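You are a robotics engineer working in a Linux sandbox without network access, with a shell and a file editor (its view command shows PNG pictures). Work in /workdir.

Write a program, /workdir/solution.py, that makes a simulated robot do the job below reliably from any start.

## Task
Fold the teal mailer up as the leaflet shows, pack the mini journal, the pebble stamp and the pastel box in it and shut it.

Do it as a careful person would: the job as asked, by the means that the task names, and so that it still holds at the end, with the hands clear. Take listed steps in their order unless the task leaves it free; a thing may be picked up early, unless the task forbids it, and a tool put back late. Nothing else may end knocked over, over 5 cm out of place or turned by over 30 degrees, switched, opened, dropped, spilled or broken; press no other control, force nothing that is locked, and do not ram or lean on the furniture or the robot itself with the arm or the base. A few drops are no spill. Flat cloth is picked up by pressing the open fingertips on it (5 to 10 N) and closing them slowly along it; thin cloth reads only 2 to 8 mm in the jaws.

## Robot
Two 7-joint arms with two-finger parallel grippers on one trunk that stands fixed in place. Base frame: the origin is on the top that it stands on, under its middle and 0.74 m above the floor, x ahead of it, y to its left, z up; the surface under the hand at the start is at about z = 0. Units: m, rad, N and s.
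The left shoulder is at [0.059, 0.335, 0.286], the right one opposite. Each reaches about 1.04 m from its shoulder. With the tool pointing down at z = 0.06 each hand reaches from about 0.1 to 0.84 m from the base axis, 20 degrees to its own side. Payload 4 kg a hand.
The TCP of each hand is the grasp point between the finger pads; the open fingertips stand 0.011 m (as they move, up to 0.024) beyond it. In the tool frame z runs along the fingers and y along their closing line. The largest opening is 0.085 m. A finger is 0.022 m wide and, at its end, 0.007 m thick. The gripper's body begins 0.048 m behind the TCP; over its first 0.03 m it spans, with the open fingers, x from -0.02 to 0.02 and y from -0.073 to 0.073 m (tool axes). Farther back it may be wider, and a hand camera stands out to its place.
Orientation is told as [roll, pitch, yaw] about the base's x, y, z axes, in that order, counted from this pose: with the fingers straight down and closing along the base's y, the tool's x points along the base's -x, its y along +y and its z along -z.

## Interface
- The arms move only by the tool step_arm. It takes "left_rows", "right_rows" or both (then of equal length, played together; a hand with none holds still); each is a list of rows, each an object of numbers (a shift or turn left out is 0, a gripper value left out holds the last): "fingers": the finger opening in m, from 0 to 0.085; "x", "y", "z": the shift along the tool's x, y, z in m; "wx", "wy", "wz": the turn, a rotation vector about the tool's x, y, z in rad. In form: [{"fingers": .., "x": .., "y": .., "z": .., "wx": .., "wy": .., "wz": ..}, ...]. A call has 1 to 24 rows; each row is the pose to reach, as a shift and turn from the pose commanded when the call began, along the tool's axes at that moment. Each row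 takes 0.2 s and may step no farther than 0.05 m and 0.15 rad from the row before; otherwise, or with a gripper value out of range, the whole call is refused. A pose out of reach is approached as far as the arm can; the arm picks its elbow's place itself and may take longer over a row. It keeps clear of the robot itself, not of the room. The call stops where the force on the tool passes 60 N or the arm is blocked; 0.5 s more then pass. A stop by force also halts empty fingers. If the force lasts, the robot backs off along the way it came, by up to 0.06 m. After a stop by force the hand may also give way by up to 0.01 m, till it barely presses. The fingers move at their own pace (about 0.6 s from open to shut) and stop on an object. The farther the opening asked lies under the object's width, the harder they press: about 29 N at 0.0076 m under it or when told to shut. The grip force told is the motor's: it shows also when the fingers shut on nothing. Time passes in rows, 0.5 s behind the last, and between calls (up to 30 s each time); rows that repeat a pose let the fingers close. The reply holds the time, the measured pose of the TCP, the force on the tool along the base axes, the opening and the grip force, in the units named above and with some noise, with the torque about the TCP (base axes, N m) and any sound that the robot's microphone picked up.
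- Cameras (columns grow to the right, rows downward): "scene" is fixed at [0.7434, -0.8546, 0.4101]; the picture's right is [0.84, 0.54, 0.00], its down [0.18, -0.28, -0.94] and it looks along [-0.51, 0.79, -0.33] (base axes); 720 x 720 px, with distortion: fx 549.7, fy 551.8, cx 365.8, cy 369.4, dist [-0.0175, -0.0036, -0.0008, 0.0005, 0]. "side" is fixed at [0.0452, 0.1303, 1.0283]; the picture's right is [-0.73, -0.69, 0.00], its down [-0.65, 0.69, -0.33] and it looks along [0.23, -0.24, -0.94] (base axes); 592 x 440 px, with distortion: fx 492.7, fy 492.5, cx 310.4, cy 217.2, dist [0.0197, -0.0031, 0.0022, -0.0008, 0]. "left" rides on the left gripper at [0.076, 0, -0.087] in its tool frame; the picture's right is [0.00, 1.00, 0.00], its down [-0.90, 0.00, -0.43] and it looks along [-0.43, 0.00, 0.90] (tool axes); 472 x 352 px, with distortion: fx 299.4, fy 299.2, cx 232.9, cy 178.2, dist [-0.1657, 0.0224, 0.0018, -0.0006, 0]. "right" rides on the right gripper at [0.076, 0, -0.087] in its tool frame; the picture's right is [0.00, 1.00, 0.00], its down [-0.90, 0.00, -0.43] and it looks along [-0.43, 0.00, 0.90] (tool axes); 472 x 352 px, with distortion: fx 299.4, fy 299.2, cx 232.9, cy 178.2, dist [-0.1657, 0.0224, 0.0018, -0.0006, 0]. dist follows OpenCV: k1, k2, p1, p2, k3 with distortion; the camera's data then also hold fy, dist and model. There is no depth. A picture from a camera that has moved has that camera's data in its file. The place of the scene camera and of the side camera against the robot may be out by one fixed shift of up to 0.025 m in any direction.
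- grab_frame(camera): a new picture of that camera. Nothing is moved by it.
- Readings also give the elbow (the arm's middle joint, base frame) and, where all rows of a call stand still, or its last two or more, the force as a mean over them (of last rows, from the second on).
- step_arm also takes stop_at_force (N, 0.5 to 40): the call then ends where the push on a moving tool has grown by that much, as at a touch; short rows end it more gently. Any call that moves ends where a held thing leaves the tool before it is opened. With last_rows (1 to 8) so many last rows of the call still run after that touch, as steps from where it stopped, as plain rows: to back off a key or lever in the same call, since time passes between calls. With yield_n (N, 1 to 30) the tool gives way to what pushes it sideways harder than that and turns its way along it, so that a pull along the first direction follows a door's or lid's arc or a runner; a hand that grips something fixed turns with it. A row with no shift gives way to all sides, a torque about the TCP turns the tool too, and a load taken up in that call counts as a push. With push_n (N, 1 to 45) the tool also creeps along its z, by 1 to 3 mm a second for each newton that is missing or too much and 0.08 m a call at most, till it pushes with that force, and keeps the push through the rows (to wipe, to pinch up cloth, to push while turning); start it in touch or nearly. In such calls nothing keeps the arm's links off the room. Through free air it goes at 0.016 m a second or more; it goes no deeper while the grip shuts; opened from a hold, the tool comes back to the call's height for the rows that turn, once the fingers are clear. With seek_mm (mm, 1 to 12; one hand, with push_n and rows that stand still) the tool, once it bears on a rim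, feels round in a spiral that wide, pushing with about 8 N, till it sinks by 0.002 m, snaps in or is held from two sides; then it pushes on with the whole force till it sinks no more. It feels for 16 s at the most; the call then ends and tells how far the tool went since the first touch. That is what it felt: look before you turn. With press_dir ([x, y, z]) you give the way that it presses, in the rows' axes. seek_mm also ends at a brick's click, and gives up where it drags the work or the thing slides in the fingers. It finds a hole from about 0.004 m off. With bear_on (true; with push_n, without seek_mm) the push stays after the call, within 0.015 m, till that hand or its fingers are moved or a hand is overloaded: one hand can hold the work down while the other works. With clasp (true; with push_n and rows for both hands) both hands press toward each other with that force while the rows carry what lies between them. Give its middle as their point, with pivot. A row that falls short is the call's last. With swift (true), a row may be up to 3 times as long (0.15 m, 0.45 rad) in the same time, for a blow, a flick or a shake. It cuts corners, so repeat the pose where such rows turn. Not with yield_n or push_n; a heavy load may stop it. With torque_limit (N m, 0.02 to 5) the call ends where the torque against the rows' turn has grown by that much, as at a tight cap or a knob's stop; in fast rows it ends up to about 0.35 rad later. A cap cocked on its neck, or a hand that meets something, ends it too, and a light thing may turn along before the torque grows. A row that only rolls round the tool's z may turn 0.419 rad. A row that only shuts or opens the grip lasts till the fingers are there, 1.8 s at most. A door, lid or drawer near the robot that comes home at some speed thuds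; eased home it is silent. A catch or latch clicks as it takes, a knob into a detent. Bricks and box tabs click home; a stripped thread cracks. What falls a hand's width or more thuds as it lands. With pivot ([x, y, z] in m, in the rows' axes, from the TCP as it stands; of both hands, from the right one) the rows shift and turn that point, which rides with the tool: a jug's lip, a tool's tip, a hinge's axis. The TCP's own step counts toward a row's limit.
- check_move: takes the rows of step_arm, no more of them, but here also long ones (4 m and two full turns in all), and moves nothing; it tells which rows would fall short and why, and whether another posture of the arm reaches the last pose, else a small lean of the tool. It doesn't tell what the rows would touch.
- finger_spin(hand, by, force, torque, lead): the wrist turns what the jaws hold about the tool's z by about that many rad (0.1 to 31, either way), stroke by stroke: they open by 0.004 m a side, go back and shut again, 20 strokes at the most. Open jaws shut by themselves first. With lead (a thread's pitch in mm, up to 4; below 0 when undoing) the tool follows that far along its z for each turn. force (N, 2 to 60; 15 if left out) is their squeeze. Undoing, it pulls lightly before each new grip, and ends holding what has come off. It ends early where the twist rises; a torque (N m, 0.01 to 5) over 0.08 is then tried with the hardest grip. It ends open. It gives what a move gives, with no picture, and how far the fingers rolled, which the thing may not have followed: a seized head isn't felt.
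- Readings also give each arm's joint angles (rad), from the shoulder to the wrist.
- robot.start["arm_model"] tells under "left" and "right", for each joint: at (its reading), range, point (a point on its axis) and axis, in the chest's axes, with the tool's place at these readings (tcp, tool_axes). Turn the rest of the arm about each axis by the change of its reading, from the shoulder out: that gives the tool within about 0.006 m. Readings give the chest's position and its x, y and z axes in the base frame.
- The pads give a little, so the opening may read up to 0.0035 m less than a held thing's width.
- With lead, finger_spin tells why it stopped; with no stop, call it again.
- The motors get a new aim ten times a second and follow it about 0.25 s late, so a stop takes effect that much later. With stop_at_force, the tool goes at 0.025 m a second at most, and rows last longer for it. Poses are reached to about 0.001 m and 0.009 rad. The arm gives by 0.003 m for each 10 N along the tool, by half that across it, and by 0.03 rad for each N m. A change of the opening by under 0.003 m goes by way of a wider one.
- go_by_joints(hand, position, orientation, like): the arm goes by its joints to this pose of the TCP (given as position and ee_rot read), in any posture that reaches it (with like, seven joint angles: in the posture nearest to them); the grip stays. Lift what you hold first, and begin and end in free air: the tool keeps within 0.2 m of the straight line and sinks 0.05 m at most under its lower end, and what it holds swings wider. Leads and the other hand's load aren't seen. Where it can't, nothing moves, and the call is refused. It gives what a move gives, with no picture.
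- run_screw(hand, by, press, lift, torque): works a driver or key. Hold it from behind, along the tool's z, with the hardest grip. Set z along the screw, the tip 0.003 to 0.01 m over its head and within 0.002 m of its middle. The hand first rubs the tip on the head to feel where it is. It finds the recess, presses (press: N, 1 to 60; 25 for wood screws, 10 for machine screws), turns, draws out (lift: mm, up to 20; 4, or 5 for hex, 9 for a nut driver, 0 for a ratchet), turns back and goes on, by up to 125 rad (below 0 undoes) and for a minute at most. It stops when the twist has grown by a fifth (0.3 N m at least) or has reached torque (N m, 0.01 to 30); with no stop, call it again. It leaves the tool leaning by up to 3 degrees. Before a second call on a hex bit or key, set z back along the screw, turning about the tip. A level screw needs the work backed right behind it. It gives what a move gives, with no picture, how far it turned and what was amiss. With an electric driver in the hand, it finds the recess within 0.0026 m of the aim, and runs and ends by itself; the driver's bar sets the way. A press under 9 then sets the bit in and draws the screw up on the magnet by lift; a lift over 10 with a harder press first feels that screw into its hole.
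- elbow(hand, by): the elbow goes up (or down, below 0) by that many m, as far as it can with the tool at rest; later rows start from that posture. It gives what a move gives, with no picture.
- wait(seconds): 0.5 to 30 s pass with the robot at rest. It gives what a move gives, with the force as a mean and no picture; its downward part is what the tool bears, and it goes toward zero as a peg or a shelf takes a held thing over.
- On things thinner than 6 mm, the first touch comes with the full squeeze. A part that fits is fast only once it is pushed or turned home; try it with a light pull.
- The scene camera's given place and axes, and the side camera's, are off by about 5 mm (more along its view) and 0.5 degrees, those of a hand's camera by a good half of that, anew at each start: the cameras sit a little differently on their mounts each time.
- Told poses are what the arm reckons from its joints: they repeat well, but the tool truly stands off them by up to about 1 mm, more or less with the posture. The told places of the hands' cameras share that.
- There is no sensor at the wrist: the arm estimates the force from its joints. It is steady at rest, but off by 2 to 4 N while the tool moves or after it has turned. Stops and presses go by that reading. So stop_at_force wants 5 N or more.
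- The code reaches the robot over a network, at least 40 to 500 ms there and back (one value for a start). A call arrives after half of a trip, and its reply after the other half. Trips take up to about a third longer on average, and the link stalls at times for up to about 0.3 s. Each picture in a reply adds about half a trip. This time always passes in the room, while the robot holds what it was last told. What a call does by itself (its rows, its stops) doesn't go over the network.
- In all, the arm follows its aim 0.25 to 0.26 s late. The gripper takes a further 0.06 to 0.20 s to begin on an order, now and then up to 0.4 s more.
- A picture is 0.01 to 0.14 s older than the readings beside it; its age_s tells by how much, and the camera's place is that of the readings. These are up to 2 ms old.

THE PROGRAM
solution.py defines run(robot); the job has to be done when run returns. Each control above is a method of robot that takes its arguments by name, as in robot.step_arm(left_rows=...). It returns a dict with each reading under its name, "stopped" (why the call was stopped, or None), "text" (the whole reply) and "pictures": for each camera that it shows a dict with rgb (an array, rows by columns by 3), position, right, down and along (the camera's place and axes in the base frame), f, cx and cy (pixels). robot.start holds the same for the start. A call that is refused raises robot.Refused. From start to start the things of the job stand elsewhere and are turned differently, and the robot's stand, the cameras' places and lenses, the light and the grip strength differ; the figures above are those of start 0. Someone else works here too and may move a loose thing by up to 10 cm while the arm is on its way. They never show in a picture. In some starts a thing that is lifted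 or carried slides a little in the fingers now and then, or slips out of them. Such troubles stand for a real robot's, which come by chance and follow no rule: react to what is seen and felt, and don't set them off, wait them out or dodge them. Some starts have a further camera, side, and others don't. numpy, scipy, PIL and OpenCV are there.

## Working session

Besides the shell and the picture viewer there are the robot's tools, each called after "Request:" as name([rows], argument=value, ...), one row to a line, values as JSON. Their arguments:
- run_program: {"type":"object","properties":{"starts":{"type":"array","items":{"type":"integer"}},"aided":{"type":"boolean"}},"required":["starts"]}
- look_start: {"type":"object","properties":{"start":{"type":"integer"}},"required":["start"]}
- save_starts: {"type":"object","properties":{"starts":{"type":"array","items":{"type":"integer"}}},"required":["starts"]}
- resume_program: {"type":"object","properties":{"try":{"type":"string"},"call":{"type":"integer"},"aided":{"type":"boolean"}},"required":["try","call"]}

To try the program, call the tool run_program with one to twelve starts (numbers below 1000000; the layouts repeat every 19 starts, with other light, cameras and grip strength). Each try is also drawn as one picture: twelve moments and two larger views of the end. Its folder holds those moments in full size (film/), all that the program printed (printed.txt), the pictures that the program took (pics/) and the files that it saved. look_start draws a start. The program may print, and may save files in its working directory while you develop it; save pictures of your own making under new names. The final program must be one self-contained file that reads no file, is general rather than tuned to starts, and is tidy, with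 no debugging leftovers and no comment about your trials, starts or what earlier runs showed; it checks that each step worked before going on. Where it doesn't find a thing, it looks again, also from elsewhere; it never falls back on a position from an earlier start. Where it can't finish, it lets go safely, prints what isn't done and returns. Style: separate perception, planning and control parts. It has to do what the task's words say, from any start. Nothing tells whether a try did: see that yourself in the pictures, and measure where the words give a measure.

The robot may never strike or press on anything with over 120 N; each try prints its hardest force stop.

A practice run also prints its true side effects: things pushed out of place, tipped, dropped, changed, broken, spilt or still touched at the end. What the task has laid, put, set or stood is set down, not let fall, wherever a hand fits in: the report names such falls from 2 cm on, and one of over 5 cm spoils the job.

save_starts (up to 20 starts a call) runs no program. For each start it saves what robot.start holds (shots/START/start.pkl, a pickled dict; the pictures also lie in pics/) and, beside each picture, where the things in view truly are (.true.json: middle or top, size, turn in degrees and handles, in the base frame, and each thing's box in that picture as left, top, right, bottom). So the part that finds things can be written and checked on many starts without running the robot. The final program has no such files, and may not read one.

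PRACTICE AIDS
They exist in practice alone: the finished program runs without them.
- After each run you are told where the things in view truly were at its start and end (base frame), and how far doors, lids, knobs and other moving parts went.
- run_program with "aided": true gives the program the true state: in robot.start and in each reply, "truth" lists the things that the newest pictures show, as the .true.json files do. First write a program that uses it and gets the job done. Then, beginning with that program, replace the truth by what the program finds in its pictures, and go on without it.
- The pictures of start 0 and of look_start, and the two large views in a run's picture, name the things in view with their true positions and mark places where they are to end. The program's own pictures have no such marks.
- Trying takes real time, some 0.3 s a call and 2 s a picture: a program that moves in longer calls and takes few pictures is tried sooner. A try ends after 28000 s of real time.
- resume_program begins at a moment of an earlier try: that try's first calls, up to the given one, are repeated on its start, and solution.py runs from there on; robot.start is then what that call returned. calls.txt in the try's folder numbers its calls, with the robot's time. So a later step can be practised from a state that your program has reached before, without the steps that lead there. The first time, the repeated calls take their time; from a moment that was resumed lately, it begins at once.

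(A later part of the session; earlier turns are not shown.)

```bash
cd /workdir && cat src/c_4room.py src/d_strokes.py
```

```text
# ======================================================================
# Perception: the table, and what stands on it and behind it
# ======================================================================

CELL = 0.01
MAP_CORNER = np.array([-0.7, -1.2, 0.0])
MAP_CELLS = MAP_CORNER + CELL * np.moveaxis(np.indices((200, 240, 1))[..., 0], 0, -1)
LEAFLET_HEIGHT = 0.29
LEAFLET_SLOPE = 2.2
BOARD_HEIGHT = 0.026
WALL_ALLOWANCE = 0.03


def within(place, points, thing, margin=0.0):
    """Whether points lie over a thing at a place."""
    origin, axes = frame_of(place)
    return np.all(np.abs((points - origin) @ axes)[..., :2] < thing.corners()[2, :2] + margin, axis=-1)


class Room:
    """A map of the table. Where no view shows its wood, something stands; behind its far edge is a wall."""

    def __init__(self, views, mailer, board):
        self.board = board
        colours = np.array([view.colours_at(MAP_CELLS, np.nan) for view in views])
        seen = np.isfinite(colours[..., 0]).any(0)
        wood = np.any([sample(np.float32(view.wood), view.project(MAP_CELLS)) > 0.9 for view in views], axis=0)
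        blank = cKDTree(mailer.points()).query(MAP_CELLS, distance_upper_bound=0.04)[0] < 0.04
        near = norm(MAP_CELLS - mailer.middle()) < 0.85

        standing = np.vstack([mailer.points(), np.zeros(3)] + ([] if board is None else [to_world(board, BOARD.corners())]))
        self.axes, front = self.front_edge(colours, near, mailer)
        spots, cells = standing @ self.axes, MAP_CELLS @ self.axes
        self.low, self.high = spots.min(0) - 0.04, spots.max(0) + 0.04
        beside = (cells[..., 1] > self.low[1] + 0.05) & (cells[..., 1] < self.high[1] - 0.05)
        plain_wood = ndimage.binary_opening(wood & beside & near, np.ones((7, 7)))
        self.wall = min(np.append(cells[plain_wood, 0], self.low[0]))
        self.low[0], self.high[0] = self.wall + 0.05, min(front - 0.015, self.high[0] + 0.06)

        bare = wood | blank | (cells[..., 0] > front - 0.05) | self.over_board(MAP_CELLS, 0.03)
        taken = ndimage.binary_opening(seen & ~bare, iterations=3) & (cells[..., 0] > self.wall + 0.02)
        taken = ndimage.binary_dilation(taken & beside, iterations=30, mask=taken)
        taken = ndimage.binary_dilation(taken, iterations=8, mask=ndimage.binary_opening(~bare))
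        self.heights = self.leaning_heights(taken)
        solid = np.arange(60) * CELL < self.heights[..., None]
        solid[0, 0, 0] = True
        self.distances = np.float32(ndimage.distance_transform_edt(~solid) - ndimage.distance_transform_edt(solid)) * CELL

    @staticmethod
    def front_edge(colours, near, mailer):
        """The table's axes, and how far along the first one its edge in front of the mailer lies."""
        yellow = np.where(colours[..., 0] > colours[..., 1], colours[..., 1] - colours[..., 2], np.nan)
        slopes = np.clip(np.gradient(np.where(yellow > 12, yellow, np.nan), axis=(1, 2)), -12, 12)
        slope = np.nansum(slopes, axis=1) / np.sqrt(np.isfinite(slopes).sum(1) + 0.5)
        edges = []
        for turn in np.radians(np.arange(-45, 46)):
            axes = frame_of(mailer.place + [0, 0, turn])[1]
            first = (to_world(mailer.place, panel_corners("floor")) @ axes[:, 0]).max()
            drops, at = np.histogram(MAP_CELLS[near] @ axes[:, 0], 25, (first, first + 25 * CELL),
                                     weights=-axes[:2, 0] @ slope[:, near])
            drops = drops[1:] + drops[:-1]
            edges.append((drops.max(), axes, at[drops.argmax() + 1]))
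        return max(edges, key=lambda edge: edge[0])[1:]

    def leaning_heights(self, taken):
        """Heights over the taken cells: the leaflet faces the table's front and leans back."""
        depth = np.zeros(taken.shape)
        for cells, bearing in itertools.product(range(1, 14), (-25, 0, 25)):
            ahead = ndimage.shift(taken, -cells * (self.axes @ heading(bearing))[:2], order=0)
            depth[ahead] = cells * CELL
        return taken * np.minimum(LEAFLET_HEIGHT, 0.02 + LEAFLET_SLOPE * depth)

    def over_board(self, points, margin=0.0):
        return self.board is not None and within(self.board, points, BOARD, margin)

    def level_at(self, place):
        return BOARD.height * MM * self.over_board(place * [1, 1, 0])

    def bears(self, points):
        """Whether points are surely on the table."""
        spots = (points @ self.axes)[..., :2]
        return np.all((spots > self.low[:2]) & (spots < self.high[:2]), axis=-1)

    def clearance(self, points):
        cell = np.clip(np.rint((points - MAP_CORNER) / CELL), 0, np.array(self.distances.shape) - 1).astype(int)
        to_wall = points @ (self.axes[:, 0] - WALL_ALLOWANCE * Z) - self.wall
        gaps = np.minimum(self.distances[cell[..., 0], cell[..., 1], cell[..., 2]], to_wall)
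        if self.board is not None:
            origin, axes = frame_of(self.board)
            beyond = np.abs((points - origin) @ axes) - BOARD.corners()[2] - BOARD_HEIGHT * Z
            gaps = np.minimum(gaps, norm(np.maximum(beyond, 0)))
        return gaps


# ======================================================================
# Planning: the strokes, in the mailer frame
# ======================================================================

HOLD_DEPTH = 19.0
CREASE_DWELL = 9.0
SLOW = 8.0


@dataclass
class Key:
    """A pose on a stroke. `pace` is the length of the rows that lead to it."""
    tcp: np.ndarray
    tool: np.ndarray
    opening: float = 0.0
    pace: float = 0.03
    dwell: float = 0.0
    mark: str = None

    def placed(self, place):
        origin, axes = frame_of(place)
        return replace(self, tcp=origin + axes @ self.tcp, tool=axes @ self.tool)


@dataclass
class Step:
    """One fold: ways to hold the card down, ways to make the stroke, and the angles it leaves."""
    name: str
    holds: list
    strokes: list
    leaves: dict
    shortfall: float = 22.0
    workers: tuple = HANDS


def key(point, tool, opening=0.0, contact=(0, 0), pace=30.0, **more):
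    """The pose that puts a place on the fingertips (`contact`, along the tool's x and y) at a point."""
    tcp = np.asarray(point, float) - tool @ [*contact, fingertip_lead(opening)]
    return Key(tcp * MM, tool, opening * MM, pace * MM, **more)


def variants(stroke, *fixed, **choices):
    return [stroke(*fixed, **dict(zip(choices, values))) for values in itertools.product(*choices.values())]


def lower_side(axis):
    return -np.sign(round(axis[2], 3))


def hold(spot, toward, tilt, flip, height=CARD, depth=HOLD_DEPTH):
    """Press the shut fingers on the card. They lean only along their stiff direction."""
    tool = lean(heading(toward), tilt) @ upright(heading(toward) * flip)
    contact = (FINGER_HALF_WIDTH * lower_side(tool[:, 0]), 0)
    point = np.append(spot, height)
    return [key(point - 90 * tool[:, 2], tool, 0, contact), key(point + 4 * Z, tool, 0, contact),
            key(point - depth * Z, tool, 0, contact, SLOW)]


def pinch(point, tool):
    """Come down over an upright panel and shut the fingers on it."""
    point = np.asarray(point, float)
    return [key(point - 70 * tool[:, 2], tool, 60), key(point, tool, 60), key(point, tool, 0, dwell=0.8)]


def take_handle(crease, outward, along, sway, flip):
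    """Pinch a panel that stands half up or upright on a crease across X, to slide the mailer by it."""
    def at(out, z, opening, **more):
        return key([crease + out * outward, along, z], lean(Y, sway) @ upright(Y * flip), opening, **more)

    return [at(13, 95, 80), at(13, 30, 80), at(2, 30, 25, pace=5), at(0, 30, 0, dwell=0.8)]


def handles(folds):
    panels = (("front wall", HALF_DEPTH, 1), ("tuck flap", -HALF_DEPTH - WALL - LID, -1))
    raised = [(crease, outward) for name, crease, outward in panels if folds.get(name, 0) > 35]
    return variants(take_handle, *raised[0], along=(40, -40), sway=(0, -20, 20), flip=(1, -1)) if raised else []


def pinch_side_wall(side, tilt):
    return pinch([22, (SIDE_CREASE - WALL_TOP / 2) * side, 38], lean(X, tilt) @ upright(X))


class Edge:
    """Poses of the side of the shut fingers against a panel whose crease lies `crease` mm out."""

    def __init__(self, outward, crease, along, sway, flip):
        self.outward, self.crease, self.along, self.sway, self.flip = outward, crease, along, sway, flip

    def at(self, out, z, tilt=0.0, **more):
        across = np.cross(Z, self.outward)
        tool = lean(self.outward, tilt) @ lean(across, self.sway) @ upright(self.outward * self.flip)
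        contact = (-FINGER_HALF_WIDTH * self.flip, FINGER_THICKNESS * lower_side(tool[:, 1]))
        return key(self.outward * (self.crease + out) + across * self.along + Z * z, tool, 0, contact, **more)

    def bend(self, radius, angle, tilt=0.0, **more):
        out, z = polar(radius, angle) + polar(CARD / 2, angle - 90)
        return self.at(out, CARD / 2 + z, tilt, **more)

    def prise(self, length, bite=13.0):
        """Push against the edge of a flat panel and lift it by friction."""
        keys = [self.at(length + 7, 40), self.at(length + 7, 4), self.at(length + 6, -1.5, pace=SLOW),
                self.at(length - bite, -3.2, pace=SLOW, mark="in")]
        for angle in np.linspace(0, 55, 9)[1:]:
            out, z = polar(length - bite, angle) + polar(CARD, angle - 90)
            keys.append(self.at(out, CARD / 2 + z))
        keys[-1].mark = "lift"
        return keys

    def overbend(self, depth, tilt):
        """Bend a raised wall nearly flat, pressing down to a height of `depth`, and let the crease set."""
        return ([self.bend(52, angle, tilt) for angle in (85, 100, 115, 128, 140)]
                + [self.at(-44, (depth + 30) / 2, tilt, pace=SLOW, mark="half"), self.at(-45, depth, tilt, pace=SLOW, dwell=CREASE_DWELL, mark="over")]
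                + [self.bend(53, angle, tilt) for angle in (145, 125, 100)])


def prise_flap(outward, crease, length, along, sway, flip):
    """Lift a flat panel and bend it enough to stay half up."""
    edge = Edge(outward, crease, along, sway, flip)
    return (edge.prise(length) + [edge.bend(length - 11, angle) for angle in (68, 85, 100)]
            + [edge.bend(length - 11, 110, dwell=1), edge.at(10, length - 4), edge.at(length, length),
               edge.at(length, 85)])


def crease_front_wall(along, sway, tilt, flip):
    edge = Edge(X, HALF_DEPTH, along, sway, flip)
    way_in = [edge.at(65, 90, tilt), edge.at(62, 30, tilt), edge.at(22, 42, tilt)]
    return way_in + edge.overbend(12, tilt) + [edge.at(25, 52, tilt), edge.at(50, 90, tilt)]


def raise_back_wall(along, sway, flip):
    """Pinch the tuck flap and pull the lid and the back wall up by it."""
    def at(out, z, opening=0, tilt=0, **more):
        tool = lean(X, tilt) @ lean(Y, sway) @ upright(Y * flip)
        return key([-HALF_DEPTH - out, along, z], tool, opening, **more)

    def arc(angle, opening=0, tilt=0, stretch=0, up=28.5, **more):
        out, z = polar(WALL + LID + stretch, angle) + polar(up, 90 + tilt)
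        return at(out, z + CARD / 2, opening, tilt, **more)

    return ([at(186, 75, 80), at(186, 30, 80), at(175, 30, 25, pace=5), arc(0, dwell=0.6, mark="pinch")]
            + [arc(angle, stretch=min(5, angle / 10)) for angle in np.arange(12.5, 100, 12.5)]
            + [arc(100, stretch=5, dwell=5, mark="up"), arc(85, stretch=2), arc(70), arc(55, tilt=10),
               arc(40, tilt=25, mark="re"), arc(45, 60, dwell=0.5), arc(45, 60, up=80)])


def crease_back_wall(along, sway, tilt):
    """Push the lid upright from behind and overbend the back wall; the holding hand bends the lid back."""
    edge = Edge(-X, HALF_DEPTH, along, sway, 1)
    return ([edge.at(190, 110), edge.at(185, 14), edge.at(110, 14, tilt / 2), edge.at(45, 28, tilt), edge.at(23, 45, tilt)]
            + edge.overbend(2, tilt) + [edge.at(23, 40, tilt), edge.at(63, 20, tilt), edge.at(175, 20), edge.at(200, 100)])


def fold_ear(end, side):
    """Sweep an ear inwards from far out, since overbending its wall has splayed it.

    At a back ear the hand also has to lean clear of the lid's wing.
    """
    wide, sway = (25, 0) if end > 0 else (42, 7)

    def at(x, y, z, tilt, sway=0, **more):
        return key([x * end, y * side, z], lean(X, sway) @ lean(Y * side, tilt) @ upright(X), **more)

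    def bend(angle, radius=38, tilt=25, sway=sway, **more):
        normal = polar(1, angle)
        standoff = CARD / 2 + np.abs(normal) @ [FINGER_HALF_WIDTH, FINGER_THICKNESS + 1]
        x, y = [HALF_DEPTH + CARD / 2, EAR_CREASE] + polar(radius, angle + 90) + standoff * normal
        return at(x, y, 13, tilt, sway, **more)

    return [at(122, 195, 75, wide), at(122, 130, 13, wide), at(92, 134, 13, wide), bend(0, 44, wide, 0, mark="b"),
            bend(30, 44, wide, 0), bend(60, 38, (wide + 25) / 2), bend(90), bend(120), bend(138),
            bend(156, dwell=CREASE_DWELL, mark="over"), bend(120), at(24, 110, 13, 25, sway), at(24, 135, 13, 25, sway),
            at(20, 160, 70, 25)]


def prise_inner_wall(side, along, sway):
    edge = Edge(Y * side, SIDE_CREASE + WALL + WALL_TOP / 2, -along * side, sway, 1)
    return (edge.prise(INNER_WALL + WALL_TOP / 2, bite=11) + [edge.bend(52, 68, 5), edge.bend(52, 88, 15)]
            + [edge.bend(52, 106, 25, dwell=4, mark="over"), edge.at(13, 58, 20), edge.at(60, 56, 10), edge.at(60, 85, 10)])


def raise_outer_wall(side, sway):
    """Pinch the inner wall and pull the outer wall up by it."""
    tool = lean(X, sway) @ upright(X)

    def at(y, z, opening, **more):
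        return key([0, y * side, z], tool, opening, **more)

    def arc(angle, opening=0, **more):
        out, z = polar(WALL, angle) + polar(WALL_TOP, (angle + 90) / 2)
        return at(SIDE_CREASE + out, z + 29.5, opening, **more)

    return ([at(184, 80, 80), at(184, 26, 80), at(168, 34, 25, pace=5), arc(0, dwell=0.6, mark="pinch")]
            + [arc(angle) for angle in range(15, 90, 15)]
            + [arc(93, dwell=4, mark="up"), arc(75), arc(60), arc(60, 50), at(135, 135, 50)])


def iron_wall_top(side):
    """Lay the inner wall over the ears and press the narrow wall top flat, which would otherwise not bend."""
    edge = Edge(Y * side, SIDE_CREASE, 0, 0, 1)
    return [edge.at(95, 125), edge.at(85, 72), edge.at(45, 80), edge.at(10, 90), edge.at(-14, 88),
            edge.at(-17, 70, pace=SLOW), edge.at(-27, 58, pace=4), edge.at(-28, 48, pace=4, dwell=CREASE_DWELL, mark="iron"), edge.at(-20, 75, pace=SLOW),
            edge.at(10, 95), edge.at(70, 110)]


def roll_inner_wall(side, sway):
    """One finger rolls the inner wall over the ears; then the jaws squeeze the double wall till its tabs click."""
    def at(y, z, tilt, opening, finger, **more):
        tool = lean(Y * side, tilt) @ lean(X, sway) @ upright(X)
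        return key([0, y * side, z], tool, opening, (0, finger * np.sign(tool[1, 1] * side) * opening / 2), **more)

    return [at(195, 90, 30, 50, 1), at(150, 38, 35, 55, 1), at(118, 48, 32, 55, 1), at(98, 52, 28, 50, 1),
            at(98, 50, 12, 44, 1), at(99, 46, 0, 37, 1), at(99, 12, 0, 31, 1, pace=SLOW, dwell=0.4, mark="j"),
            at(99, 14, 0, 20, 1), at(95, 18, 0, 3, 0, pace=1, dwell=1, mark="shut"), at(95, 10, 0, 7, 0, pace=2, dwell=0.6, mark="k"),
            at(95, 6, 0, 10, 0, pace=2, dwell=1, mark="l"), at(95, 6, 0, 14, 0, dwell=0.6, mark="m"),
            at(95, 10, 0, 40, 0, dwell=0.6), at(95, 80, 0, 40, 0), at(93, 80, 0, 0, 0, dwell=0.6, mark="free"), at(93, 70, 0, 0, 0),
            at(93, 50, 0, 0, 0, pace=4, dwell=4, mark="press"), at(93, 70, 0, 0, 0, pace=SLOW), at(100, 110, 0, 0, 0)]


def fold_wing(side, flip):
    """Push the wing forward until the lid stands, then slide the jaws over the lid and the wing."""
    tool = lean(Y * side, 45) @ upright(Y * side * flip)

    def at(back, front, y, z, **more):
        return key([(back + front) / 2, y * side, z], tool, front - back, **more)

    return [at(-140, -140, 195, 125), at(-135, -135, 120, 86), at(-90, -90, 120, 104), at(-52, -52, 118, 116),
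            at(-48, -38, 108, 122, mark="c"), at(-90, -38, 102, 124, mark="d"), at(-90, -36, 74, 124, mark="e"), at(-66, -34, 70, 124),
            at(-60, -33, 56, 124, mark="g"), at(-59, -39, 55, 124, dwell=CREASE_DWELL, mark="over"), at(-66, -22, 66, 124),
            at(-78, -20, 90, 126), at(-78, -20, 140, 160)]


def on_tuck(lid, tuck, along, off=0.0):
    """X and Z of a point `along` the tuck flap and `off` its outside, at the given lid and flap angles."""
    hinge = np.array([-HALF_DEPTH - CARD / 2, WALL + CARD / 2])
    return hinge + polar(LID, 90 - lid) + polar(along, 90 - lid - tuck) + polar(off, 180 - lid - tuck)


def fold_tuck(along, sway, flip):
    """Pinch the tuck flap and fold it forward, which also leans the lid back out of the way."""
    def at(x, z, tilt, opening, **more):
        return key([x, along, z], lean(X, tilt) @ lean(Y, sway) @ upright(Y * flip), opening, **more)

    return ([at(-68, 250, 0, 80), at(-68, 205, 0, 80), at(*on_tuck(-5, 5, 30), 0, 0, pace=5, dwell=0.6, mark="pinch")]
            + [at(*on_tuck(-70 * t, 105 * t, 30), 35 * t, 0) for t in (0.25, 0.5, 0.75)]
            + [at(*on_tuck(-70, 105, 30), 35, 0, dwell=5, mark="over"), at(*on_tuck(-55, 80, 30), 25, 0),
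               at(*on_tuck(-38, 58, 30), 20, 0, mark="bent"), at(*on_tuck(-38, 58, 30), 20, 50, dwell=0.4), at(*on_tuck(-38, 58, 80), 20, 50)])


def shut_lid(along, sway, flip):
    """One finger curls the tuck flap in behind the front wall; the other presses the lid home."""
    def at(x, z, tilt, opening, finger, **more):
        tool = lean(X, tilt) @ lean(Y, sway) @ upright(Y * flip)
        return key([x, along, z], tool, opening, (0, finger * np.sign(tool[0, 1]) * opening / 2), **more)

    curl = ((-35, 58, 0, 0), (-15, 58, 0, 0), (0, 60, 0, 20), (20, 64, 0, 55), (40, 74, 5, 68), (52, 88, 12, 68), (57, 100, 16, 65), (61, 109, 18, 60),
            (66, 109, 20, 58), (71, 107, 20, 58))
    return ([at(-185, 230, 0, 0, 0), at(-175, 160, 0, 0, 0)]
            + [at(*on_tuck(lid, tuck, 36, CARD / 2), tilt, opening, 1, mark=f"L{lid}" if lid > 30 or lid == -15 else None) for lid, tuck, tilt, opening in curl]
            + [at(-3, 76, 10, 70, -1, mark="down"), at(10, 69, 0, 70, -1), at(25, 61, 0, 60, -1, dwell=CREASE_DWELL, mark="press"),
               at(25, 130, 0, 60, -1)])


def folding_steps():
    both, sways = (1, -1), (0, -15, 15)

    def holds(spots, towards, tilts):
        return variants(hold, spot=spots, toward=towards, tilt=tilts, flip=(1,))

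    def between_walls(y, towards):
        return [hold([0, y] - polar(11 + 0.9 * tilt, toward), toward, tilt, 1) for toward in towards for tilt in (12, 25)]

    beside = [hold((-25, 150 * s), toward * s, tilt, 1) for s in SIDES for toward in (60, 90) for tilt in (10, 25)]
    steps = [
        Step("prise the front wall", holds([(-25, -55), (-25, 55)], (90, 135, 180, 225, 270), (15, 30)),
             variants(prise_flap, X, HALF_DEPTH, WALL, along=(35, -35, 70, -70), sway=sways, flip=both), {"front wall": 52}),
        Step("prise the tuck flap", holds([(-140, -45), (-140, 45)], (-90, -45, 0, 45, 90), (15, 30)),
             variants(prise_flap, -X, HALF_DEPTH + WALL + LID, TUCK, along=(30, -30, 48, -48), sway=sways, flip=both),
             {"tuck flap": 52}),
        Step("raise the back wall", holds([(20, -60), (20, 60)], (-90, -45, 0, 45, 90), (18,)),
             variants(raise_back_wall, along=(30, -30), sway=sways, flip=both), {"back wall": 44, "tuck flap": 24}),
        Step("crease the back wall", holds([(24, -55), (24, 55)], (0,), (22,)),
             variants(crease_back_wall, along=(45, -45), sway=sways, tilt=(20,)),
             {"back wall": 90, "lid": -34, "tuck flap": 17, "left back ear": -44, "right back ear": -44}),
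        Step("crease the front wall", beside,
             variants(crease_front_wall, along=(35, -35), sway=sways, tilt=(0, 15), flip=both),
             {"front wall": 93, "left front ear": -36, "right front ear": -36}),
    ]
    floor = {s: between_walls(-55 * s, (-90 * s, -45 * s, 0)) for s in SIDES}
    for s, side in SIDES.items():
        for e, end in ((1, "front"), (-1, "back")):
            steps.append(Step(f"fold the {side} {end} ear", floor[s], [fold_ear(e, s)], {f"{side} {end} ear": 88}))
    for s, side in reversed(SIDES.items()):
        steps += [
            Step(f"prise the {side} inner wall", holds([(10, 128 * s)], towards=(-90 * s,), tilts=(14,)),
                 variants(prise_inner_wall, s, along=(0,), sway=sways), {f"{side} inner wall": 55}),
            Step(f"raise the {side} outer wall", floor[s], variants(raise_outer_wall, s, sway=(0, 12)),
                 {f"{side} outer wall": 50, f"{side} inner wall": 28}),
            Step(f"iron the {side} wall top", floor[s], [iron_wall_top(s)], {f"{side} wall top": 50}),
            Step(f"roll the {side} inner wall", floor[s], variants(roll_inner_wall, s, sway=(0, 12)),
                 {f"{side} outer wall": 90, f"{side} wall top": 90, f"{side} inner wall": 90}),
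        ]
    for s, side in SIDES.items():
        steps.append(Step(f"fold the {side} lid wing", holds([(-5, -14 * s)], towards=(0,), tilts=(0,)),
                          variants(fold_wing, s, flip=(1,)), {f"{side} lid wing": 92, "lid": -5}))
    steps.append(Step("fold the tuck flap", variants(pinch_side_wall, side=SIDES, tilt=(15,)),
                      variants(fold_tuck, along=(40, -40), sway=sways, flip=both), {"tuck flap": 57, "lid": -32}))
    return steps


def shutting_step():
    holds = [hold((15, 112 * s), 90 * s, 25, 1, WALL - 3, 17) for s in SIDES]
    return Step("shut the lid", holds, variants(shut_lid, along=(0,), sway=(0, -15, 15), flip=(1, -1)), {"lid": 90, "tuck flap": 90})



GRIP_DEPTH = 10.0
PACKING_X = -4.0
PACKING_HALF_LENGTH = 76.0
SET_DOWN_Y = 20.0
CARRY_HEIGHTS = (35.0, 82.0)


def on_thing(thing, tilt, foot, slack, spot=(0, 0), **more):
    """The jaws round a thing whose foot is at a height, `slack` wider than the thing, the camera towards X."""
    return key([*spot, foot + thing.height - GRIP_DEPTH], lean(X, tilt) @ upright(X), thing.width + slack, **more)


def gripping(thing, tilt, foot, spot=(0, 0), **more):
    return replace(on_thing(thing, tilt, foot, 0, spot, **more), opening=(thing.width - 13) * MM)


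def pick_up(thing, tilt, level):
    return [on_thing(thing, tilt, 90, WIDE_OPEN - thing.width), on_thing(thing, tilt, level + 22, 26),
            on_thing(thing, tilt, level + 2, 26, pace=SLOW), gripping(thing, tilt, level, dwell=1.0)]


def put_in(thing, side, tilt):
    """Set a thing down near the middle, where the open hand fits, and push it to its side, short of the wing."""
    spot = (PACKING_X, side * SET_DOWN_Y)
    foot = CARD + (0.5 if side else 3.5)
    keys = [gripping(thing, tilt, CARRY_HEIGHTS[1], spot), gripping(thing, tilt, 25, spot, pace=15),
            gripping(thing, tilt, foot, spot, pace=5, dwell=0.4, mark="low"),
            on_thing(thing, tilt, foot + 1, 6, spot, dwell=0.8, mark="open"), on_thing(thing, tilt, 30, 6, spot, pace=SLOW)]

    def fingertips(y, z, **more):
        return key([PACKING_X, y * side, z], keys[0].tool, **more)

    behind = SET_DOWN_Y - thing.width / 2 - 20
    end = PACKING_HALF_LENGTH - thing.width - FINGER_THICKNESS
    if side:
        keys += [fingertips(behind, 40, dwell=0.6), fingertips(behind, 16, pace=SLOW),
                 fingertips(end, 16, pace=5, dwell=0.4, mark="push"), fingertips(end - 8, 18, pace=SLOW)]
    return keys + [fingertips(0, 50, opening=keys[-1].opening / MM), fingertips(0, 130, opening=keys[-1].opening / MM)]


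def packing_step(thing, side, hand, tilt):
    return Step(f"pack the {thing.name}", None, [put_in(thing, side, tilt)], {}, workers=(hand,))


def lies_packed(thing, place):
    """Whether a thing at a place in the mailer frame is on the floor, clear of the lid's flaps."""
    corners = to_world(place, thing.corners())[:, :2] / MM
    return np.all(np.abs(corners - [PACKING_X, 0]) < [51, PACKING_HALF_LENGTH + 8])
```

```bash
cd /workdir && cat src/e_planner.py src/f_rig.py
```

```text
# ======================================================================
# Planning: which hand, which posture, and where the mailer should lie
# ======================================================================

SWIVELS = np.radians([0.0, -35.0, 35.0])
AMPLE = 0.03
ENOUGH = 0.015
JOINT_WEIGHTS = np.array([1, 1, 1, 1, 0.6, 0.6, 0.3])
PLACE_WEIGHTS = np.array([6, 6, 1.5])


def distance_to_rod(points, start, end, radius):
    start, span = np.float32(start), np.float32(np.subtract(end, start))
    offset = points - start
    return norm(offset - np.clip(offset @ span / (span @ span), 0, 1)[..., None] * span) - radius


def telling_poses(strokes, count=6):
    """The first and the last pose of each stroke and the few that lie farthest apart."""
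    marks = np.array([np.r_[k.tcp, k.tcp - 0.3 * k.tool[:, 2]] for k in strokes[0]])
    chosen = [0, len(marks) - 1]
    while len(chosen) < min(count, len(marks)):
        chosen.append(norm(marks[:, None] - marks[chosen]).min(1).argmax())
    keys = [[stroke[i] for i in sorted(chosen)] for stroke in strokes]
    return np.array([[k.tcp for k in row] for row in keys]), np.array([[k.tool for k in row] for row in keys])


def shortest_free_path(nodes, weights, room_at, wanted):
    """A chain of nodes from the first to the second that keeps the wanted room; None if there is none."""
    room = np.minimum(room_at(nodes), wanted)
    useful = np.union1d([0, 1], np.flatnonzero(room >= wanted)[:120])
    nodes, room = nodes[useful], room[useful]
    cost = norm((nodes[:, None] - nodes) * weights) + 0.4
    for _ in range(200):
        previous = dijkstra(cost, indices=1, return_predecessors=True)[1]
        if previous[0] < 0:
            return None
        path = [0]
        while path[-1] != 1:
            a, b = path[-1], previous[path[-1]]
            between = np.linspace(nodes[a], nodes[b], int(25 * cost[a, b]))
            if room_at(between).min() < min(room[a], room[b]) - 0.004:
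                cost[a, b] = cost[b, a] = 0
                break
            path.append(b)
        else:
            return nodes[path[1:]]
    return None


def places_between(start, goal):
    """The start, the goal and places scattered about the line between them."""
    chance = np.random.default_rng()
    between = start + chance.random((600, 1)) * (goal - start) + chance.normal(0, [0.08, 0.08, 0.35], (600, 3))
    return np.vstack([start, goal, between])


def in_small_steps(places):
    legs = [np.linspace(a, b, 2 + int(10 * norm((b - a) * PLACE_WEIGHTS)))[1:] for a, b in zip(places, places[1:])]
    return np.vstack([places[0], *legs])


@dataclass
class Move:
    """A stroke given to a hand, with the joint angles to begin it from."""
    hand: str
    keys: list
    joints: np.ndarray


class Planner:
    """Rates strokes by their margin: the least room (m) to any limit or obstacle."""

    def __init__(self, arms, room):
        self.arms, self.room = arms, room

    def clearance(self, hand, balls):
        gaps = self.room.clearance(balls)
        gaps[..., 2:] = np.minimum(gaps[..., 2:], balls[..., 2:, 2] + AMPLE)
        for rod in STAND:
            gaps = np.minimum(gaps, distance_to_rod(balls, *rod))
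        for owner, arm in self.arms.items():
            last = -4 if owner == hand else None
            base = distance_to_rod(balls[..., :last, :], arm.shoulder * [1, 1, 0], arm.shoulder, BASE_RADIUS)
            gaps[..., :last] = np.minimum(gaps[..., :last], base)
        return (gaps - ARM_RADII).min(-1)

    def options(self, hand, strokes, places, exact):
        """The best few (stroke, swivel) at each place: margins, stroke numbers, first joint angles, balls.

        With `exact` there is one place, and the strokes are rehearsed there.
        """
        tcp, tool = telling_poses(strokes)
        origin, axes = frame_of(places)
        tcp = origin[:, None, None, None] + np.einsum("pij,vkj->pvki", axes, tcp)[:, :, None]
        tool = (axes[:, None, None] @ tool)[:, :, None]
        joints, balls, room = self.arms[hand].postures(tcp, tool, SWIVELS[:, None])
        margin = np.minimum(room, self.clearance(hand, balls)).min(-1)
        margin -= np.abs(np.diff(joints, axis=3)).max((3, 4)) > 2.0
        reluctance = 0.003 * np.abs(SWIVELS) + 0.002 * np.linspace(0, 1, len(strokes))[:, None]
        margin = (np.minimum(margin, AMPLE + 0.01 * margin) - reluctance).reshape(len(places), -1)
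        best = np.argsort(-margin, axis=1, kind="stable")[:, :24 if exact else 10]
        pick = (np.arange(len(places))[:, None], *np.divmod(best, len(SWIVELS)))
        margin, numbers, joints, balls = np.take_along_axis(margin, best, 1), pick[1], joints[pick][:, :, 0], balls[pick]
        if exact:
            rehearsals = [self.rehearse(Move(hand, [k.placed(places[0]) for k in strokes[number]], first))
                          for number, first in zip(numbers[0], joints[0])]
            margin = np.minimum(margin, [room for room, _ in rehearsals])
            balls = np.array([[along for _, along in rehearsals]])
        return margin, numbers, joints, balls

    def pairings(self, step, places, exact):
        """For each place, the best margin of a step and the moves of the holding and the working hand."""
        found = [(-1.0, None, None)] * len(places)
        for worker in step.workers:
            works, stroke, work_joints, work_balls = self.options(worker, step.strokes, places, exact)
            if not step.holds:
                return [(margin, None, Move(worker, step.strokes[number], joints))
                        for margin, number, joints in zip(works[:, 0], stroke[:, 0], work_joints[:, 0])]
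            hopeful = np.flatnonzero(works.max(1) > -AMPLE)
            if not len(hopeful):
                continue
            holds, grip, hold_joints, hold_balls = self.options(other(worker), step.holds, places[hopeful], exact)
            for n, p in enumerate(hopeful):
                working = np.swapaxes(work_balls[p], 0, 1)
                gaps = np.min([gap_between_arms(hold_balls[n, :, -1], pose) for pose in working]
                              + [gap_between_arms(hold_balls[n, :, 0], pose) for pose in working[[0, -1]]], axis=0)
                margins = np.minimum(np.minimum(holds[n][:, None], works[p]), gaps)
                h, w = np.unravel_index((margins + 0.05 * (holds[n][:, None] + works[p])).argmax(), margins.shape)
                if margins[h, w] > found[p][0]:
                    found[p] = (margins[h, w], Move(other(worker), step.holds[grip[n, h]], hold_joints[n, h]),
                                Move(worker, step.strokes[stroke[p, w]], work_joints[p, w]))
        return found

    def card_clearance(self, places, card, may_slide_under):
        """Room round the card at each place. Flat card fits under the robot's feet."""
        points = to_world(places, card).astype(np.float32)
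        feet = [(arm.shoulder * [1, 1, 0], arm.shoulder, BASE_RADIUS) for arm in self.arms.values()]
        to_robot = np.min([distance_to_rod(points, *rod) for rod in STAND + feet], axis=0)
        to_robot[..., may_slide_under & (card[:, 2] < 0.005)] = 1
        return np.minimum(to_robot, self.room.clearance(points)).min(-1)

    def standing(self, places, folds):
        """Margin of the mailer itself at each place; its floor has to be on the table."""
        borne = self.room.bears(to_world(places, panel_corners("floor"))).all(-1)
        return np.where(borne, self.card_clearance(places, card_points(folds), True), -1.0)

    def rate(self, step, folds, places, exact=False):
        """As `pairings`, minding also that the panels which the step moves are free."""
        stages = np.array([card_points(folds | {name: (1 - t) * folds.get(name, 0) + t * angle
                                                for name, angle in step.leaves.items()}) for t in (0, 0.5, 1)])
        travel = norm(stages[2] - stages[0])
        swept = np.concatenate(stages[:, travel >= min(0.004, travel.max())])
        free = self.card_clearance(places, swept, False) + ENOUGH
        return [(min(margin, room), *moves) for (margin, *moves), room in zip(self.pairings(step, places, exact), free)]

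    def good_places(self, steps, folds, place):
        """Places where the first of the steps can be made; those that serve for more steps come first."""
        chance = np.random.default_rng()
        centres, spread, found = place[None], np.array([0.25, 0.25, 0.9]), []
        for count in (300, 80, 40):
            places = centres[chance.integers(len(centres), size=3000)] + chance.normal(0, spread, (3000, 3))
            places = places[self.standing(places, folds) > ENOUGH][:count]
            served, margin = np.zeros(len(places)), np.full(len(places), AMPLE)
            alive, state = np.arange(len(places)), dict(folds)
            for step in steps:
                if not len(alive):
                    break
                margins = np.array([found[0] for found in self.rate(step, state, places[alive])])
                alive, margins = alive[margins > ENOUGH], margins[margins > ENOUGH]
                served[alive] += 1
                margin[alive] = np.minimum(margin[alive], margins)
                state |= step.leaves
            scores = served + 60 * margin - 0.5 * norm((places - place) * PLACE_WEIGHTS)
            found = sorted(found + list(zip(scores[served > 0], places[served > 0])), key=lambda pair: -pair[0])
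            if found:
                centres, spread = np.array([at for _, at in found[:6]]), np.array([0.04, 0.04, 0.15])
        return [at for _, at in found]

    def reach(self, hand, grip, places, rise=0.0):
        """Margins, joint angles and balls of an arm that holds a key's pose at each of the places."""
        origin, axes = frame_of(places)
        tcp = origin + axes @ grip.tcp + np.multiply.outer(rise, Z)
        joints, balls, room = self.arms[hand].postures(tcp, axes @ grip.tool, np.zeros(1))
        return np.minimum(room, self.clearance(hand, balls)), joints, balls

    def slide(self, folds, place, goal):
        """A move that takes hold of the mailer, its places and the arm's balls on the way to a goal, or None."""
        nodes = places_between(place, goal)
        nodes = nodes[np.union1d([0, 1], np.flatnonzero(self.standing(nodes, folds) > 0))]
        ways = [(min(self.reach(hand, k, nodes[:2])[0].min() for k in keys), hand, keys)
                for keys in handles(folds) for hand in HANDS]
        for margin, hand, keys in sorted(ways, key=lambda way: -min(way[0], AMPLE) + 0.1 * way[2][0].tool[2, 2])[:4]:
            def room_at(places):
                return np.minimum(self.reach(hand, keys[-1], places)[0], self.standing(places, folds))

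            path = shortest_free_path(nodes, PLACE_WEIGHTS, room_at, ENOUGH) if margin > 0.005 else None
            if path is not None:
                move, path = Move(hand, keys, self.reach(hand, keys[0], nodes[:1])[1][0]), in_small_steps([place, *path])
                margin, balls = self.rehearse(replace(move, keys=[keys[-1].placed(at) for at in path]))
                if margin > 0:
                    return move, path, balls
        return None

    def grips(self, thing, place):
        """Ways to pick up a thing, the best first: hand, tilt, the place as the grip counts it, joint angles."""
        level, found = self.room.level_at(place) / MM, []
        for hand, tilt, turn in itertools.product(HANDS, (0, 13, 26), (-np.pi / 2, np.pi / 2)):
            at = place + [0, 0, turn]
            margins, joints, _ = zip(*(self.reach(hand, k, at[None]) for k in pick_up(thing, tilt, level + 20)[:2]))
            if np.min(margins) > 0:
                found.append((min(np.min(margins), 0.01) - 0.0003 * tilt, (hand, tilt, at, joints[0][0])))
        return [grip for _, grip in sorted(found, key=lambda pair: -pair[0])]

    def carry(self, hand, thing, tilt, place, goal, card):
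        """Keys that carry a thing level from a place to a goal over the mailer; None if there is no way."""
        grip, tray, lid = gripping(thing, tilt, 0), cKDTree(card[:, :2]), cKDTree(card[card[:, 2] > 0.075])

        def heights(places):
            return np.interp(tray.query(places[:, :2])[0], (0.09, 0.15), CARRY_HEIGHTS[::-1]) * MM

        def room_at(places):
            margins, _, balls = self.reach(hand, grip, places, heights(places) + 0.02)
            corners = to_world(places, thing.corners()) + (heights(places)[:, None, None] + 0.01) * Z
            return np.min([margins, (lid.query(balls)[0] - ARM_RADII).min(-1), lid.query(corners)[0].min(-1),
                           self.room.clearance(corners).min(-1)], axis=0)

        turn = wrap(goal[2] - place[2])
        for yaw in place[2] + np.array([turn, turn - np.sign(turn) * 2 * np.pi]):
            path = shortest_free_path(places_between(place, np.append(goal[:2], yaw)), PLACE_WEIGHTS, room_at, ENOUGH)
            if path is not None:
                places = in_small_steps([place, *path])
                return [gripping(thing, tilt, foot / MM, pace=20).placed(at) for at, foot in zip(places, heights(places))]
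        return None

    def viewpoints(self, hand, point, distance, card):
        """Free postures in which a hand's camera looks at a point, and the slant (degrees) of each view."""
        choices = [(0, 0)] + list(itertools.product((18, 36, 54), range(0, 360, 45)))
        slants, tools = [], []
        for (slant, bearing), side in itertools.product(choices, map(heading, range(0, 360, 30))):
            slants.append(slant)
            tools.append(lean(heading(bearing), slant) @ lean(-side, HAND_CAMERA_PITCH + 5) @ upright(side))
        slants, tools = np.array(slants), np.array(tools)
        backward = -rotation(-Y * np.radians(HAND_CAMERA_PITCH + 5))[:, 2]
        tcp = point + (distance / np.sqrt(np.cos(np.radians(slants))))[:, None] * (tools @ backward) - tools @ HAND_CAMERA
        joints, balls, room = self.arms[hand].postures(tcp, tools, np.zeros(1))
        gaps = np.minimum(self.clearance(hand, balls), (cKDTree(card).query(balls)[0] - ARM_RADII).min(-1))
        free = (room > 0.01) & (gaps > 0.05)
        return joints[free], slants[free]

    def rehearse(self, move):
        """The margin of a move and the arm's balls at its keys, with the elbow drifting as the robot lets it."""
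        arm, postures, reached = self.arms[move.hand], [move.joints], True
        for k in move.keys:
            joints = arm.track(postures[-1], k.tcp, k.tool) if reached else None
            reached = joints is not None
            postures.append(joints if reached else postures[-1])
        postures = np.array(postures[1:])
        balls, slack = arm.balls(postures), np.minimum(arm.high - postures, postures - arm.low).min()
        return min(0.15 * (slack - 0.03), self.clearance(move.hand, balls).min()) if reached else -1.0, balls

    def gap(self, postures):
        return gap_between_arms(*(self.arms[hand].balls(postures[hand])[None] for hand in HANDS))[0, 0]

    def route(self, hand, start, goal, other_joints, card):
        """Postures that lead a hand from `start` to `goal` in straight joint moves; None if there is no way."""
        arm = self.arms[hand]
        neighbour = self.arms[other(hand)].balls(other_joints)[None]
        tree = cKDTree(card)

        def room_at(postures):
            balls = arm.balls(postures)
            to_card = (tree.query(balls, distance_upper_bound=0.12)[0] - ARM_RADII).min(-1)
            above_table = balls[:, 0, 2] - 0.035
            return np.min([self.clearance(hand, balls), gap_between_arms(balls, neighbour)[:, 0] - 0.01,
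                           to_card, above_table], axis=0)

        def way_up(joints):
            """Postures straight above one, and the number of the first that is in the open."""
            chain, (tcp, tool) = [joints], arm.forward(joints)[:2]
            for rise in (0.05, 0.1, 0.17, 0.25):
                if (joints := arm.track(chain[-1], tcp + rise * Z, tool)) is not None:
                    chain.append(joints)
            room = room_at(np.array(chain))
            return chain, np.argmax((room > ENOUGH) & (np.minimum.accumulate(room) > room[0] - 0.008))

        if norm(goal - start) < 0.05:
            return []
        (leaving, out), (arriving, down) = way_up(start), way_up(goal)
        nodes = np.array([leaving[out], arriving[down]] + leaving[out + 1:] + arriving[down + 1:])
        chance = np.random.default_rng()
        ends = nodes[chance.integers(len(nodes), size=(2, 400))]
        spread = ends[0] + chance.random((400, 1)) * (ends[1] - ends[0]) + chance.normal(0, 0.3, (400, 7))
        spread[::2, 1] -= chance.random(200)
        nodes = np.vstack([nodes, np.clip(spread, arm.low + 0.1, arm.high - 0.1)])
        for wanted in (AMPLE, AMPLE / 3):
            path = shortest_free_path(nodes, JOINT_WEIGHTS, room_at, wanted)
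            if path is not None:
                return leaving[1:out + 1] + list(path) + arriving[:down][::-1]
        return None


# ======================================================================
# Control: the robot's calls
# ======================================================================

ROW_TIME = 0.2
ROW_TURN = 0.14
ROWS_PER_CALL = 24
OPENING_STEP = 0.0034


class Rig:
    """Turns keys into calls and keeps the newest readings."""

    def __init__(self, robot):
        self.robot, self.reading, self.heard = robot, robot.start, ""
        self.carrying = False
        chest = np.array(robot.start["chest position"])
        self.arms = {hand: Arm(robot.start["arm_model"][hand], chest) for hand in HANDS}
        self.aim = {hand: Key(*self.pose(hand), self.opening(hand)) for hand in HANDS}

    def pose(self, hand):
        turn = Rotation.from_euler("xyz", self.reading[f"{hand}_ee_rot"]).as_matrix()
        return np.array(self.reading[f"{hand}_position"]), turn @ TOOL_AT_REST

    def joints(self, hand):
        return np.array(self.reading[f"{hand}_joint angles"])

    def opening(self, hand):
        return self.reading[f"{hand}_gripper_width"]

    def give(self, hand):
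        """How far a hand has been pushed off its aim."""
        return self.pose(hand)[0] - self.aim[hand].tcp

    def picture(self, camera):
        return self.robot.grab_frame(camera=camera)["pictures"][camera]

    def note(self, reply):
        self.reading = reply
        self.heard += reply["text"]
        return reply

    def take_aim_from_reading(self, hand):
        self.aim[hand] = Key(*self.pose(hand), self.aim[hand].opening)

    def play(self, hand, keys, **options):
        """Go through keys in straight lines. Returns whether a touch ended the move early."""
        rows, last = [], self.aim[hand]
        for goal in keys:
            turn = turn_between(last.tool, goal.tool)
            count = int(np.ceil(max(norm(goal.tcp - last.tcp) / goal.pace, norm(turn) / ROW_TURN,
                                    abs(goal.opening - last.opening) / 0.03, 0.5)))
            rows += [Key(last.tcp + (goal.tcp - last.tcp) * t, last.tool @ rotation(turn * t),
                         last.opening + (goal.opening - last.opening) * t) for t in np.arange(1, count + 1) / count]
            last = goal
            if goal.dwell < 1.5:
                rows += [goal] * round(goal.dwell / ROW_TIME)
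                continue
            if self.send(hand, rows, options):
                return True
            self.note(self.robot.wait(seconds=goal.dwell - 1))
            rows = []
        return self.send(hand, rows, options)

    def send(self, hand, rows, options):
        while rows:
            start, batch = self.aim[hand], rows[:ROWS_PER_CALL]
            reply = self.note(self.robot.step_arm(**{f"{hand}_rows": [self.row(start, k) for k in batch]}, **options))
            self.aim[hand], done = batch[-1], len(batch)
            if reply["stopped"] or "out of reach" in reply["text"]:
                number = re.search(r"row (\d+)", reply["stopped"] or reply["text"])
                done = int(number[1]) if number else done
                self.aim[hand] = Key(*self.pose(hand), batch[done - 1].opening)
                if "left the tool" in (reply["stopped"] or "") and not self.carrying:
                    rows = [replace(self.aim[hand])] + rows[done - 1:]
                    return self.play(hand, [replace(k, pace=0.045, dwell=0) for k in rows], **options)
                if reply["stopped"] and "stop_at_force" in options:
                    return True
                raise Setback(f"the {hand} hand: {reply['stopped'] or 'out of reach'}")
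            rows = rows[done:]
        return False

    @staticmethod
    def row(start, goal):
        change = np.r_[start.tool.T @ (goal.tcp - start.tcp), turn_between(start.tool, goal.tool)]
        fingers = min(round(goal.opening / OPENING_STEP) * OPENING_STEP, WIDE_OPEN * MM)
        return dict(zip(("x", "y", "z", "wx", "wy", "wz"), change.tolist()), fingers=fingers)

    def open(self, hand, opening):
        if abs(self.aim[hand].opening - opening) > MM:
            self.play(hand, [Key(self.aim[hand].tcp, self.aim[hand].tool, opening, dwell=0.4)])

    def shift(self, hand, by):
        aim = self.aim[hand]
        self.play(hand, [Key(aim.tcp + by, aim.tool, aim.opening)])

    def swing(self, hand, joints):
        """A straight move of the joints."""
        tcp, tool = self.arms[hand].forward(joints)[:2]
        orientation = Rotation.from_matrix(tool @ TOOL_AT_REST).as_euler("xyz")
        try:
            self.note(self.robot.go_by_joints(hand=hand, position=tcp.tolist(), orientation=orientation.tolist(),
                                              like=joints.tolist()))
        except self.robot.Refused:
            if norm(joints - self.joints(hand)) < 0.5:
                self.play(hand, [Key(tcp, tool, self.aim[hand].opening)])
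            else:
                self.swing(hand, (joints + self.joints(hand)) / 2)
                self.swing(hand, joints)
        self.take_aim_from_reading(hand)
        if self.reading["stopped"]:
            raise Setback(f"the {hand} hand: {self.reading['stopped']}")
```

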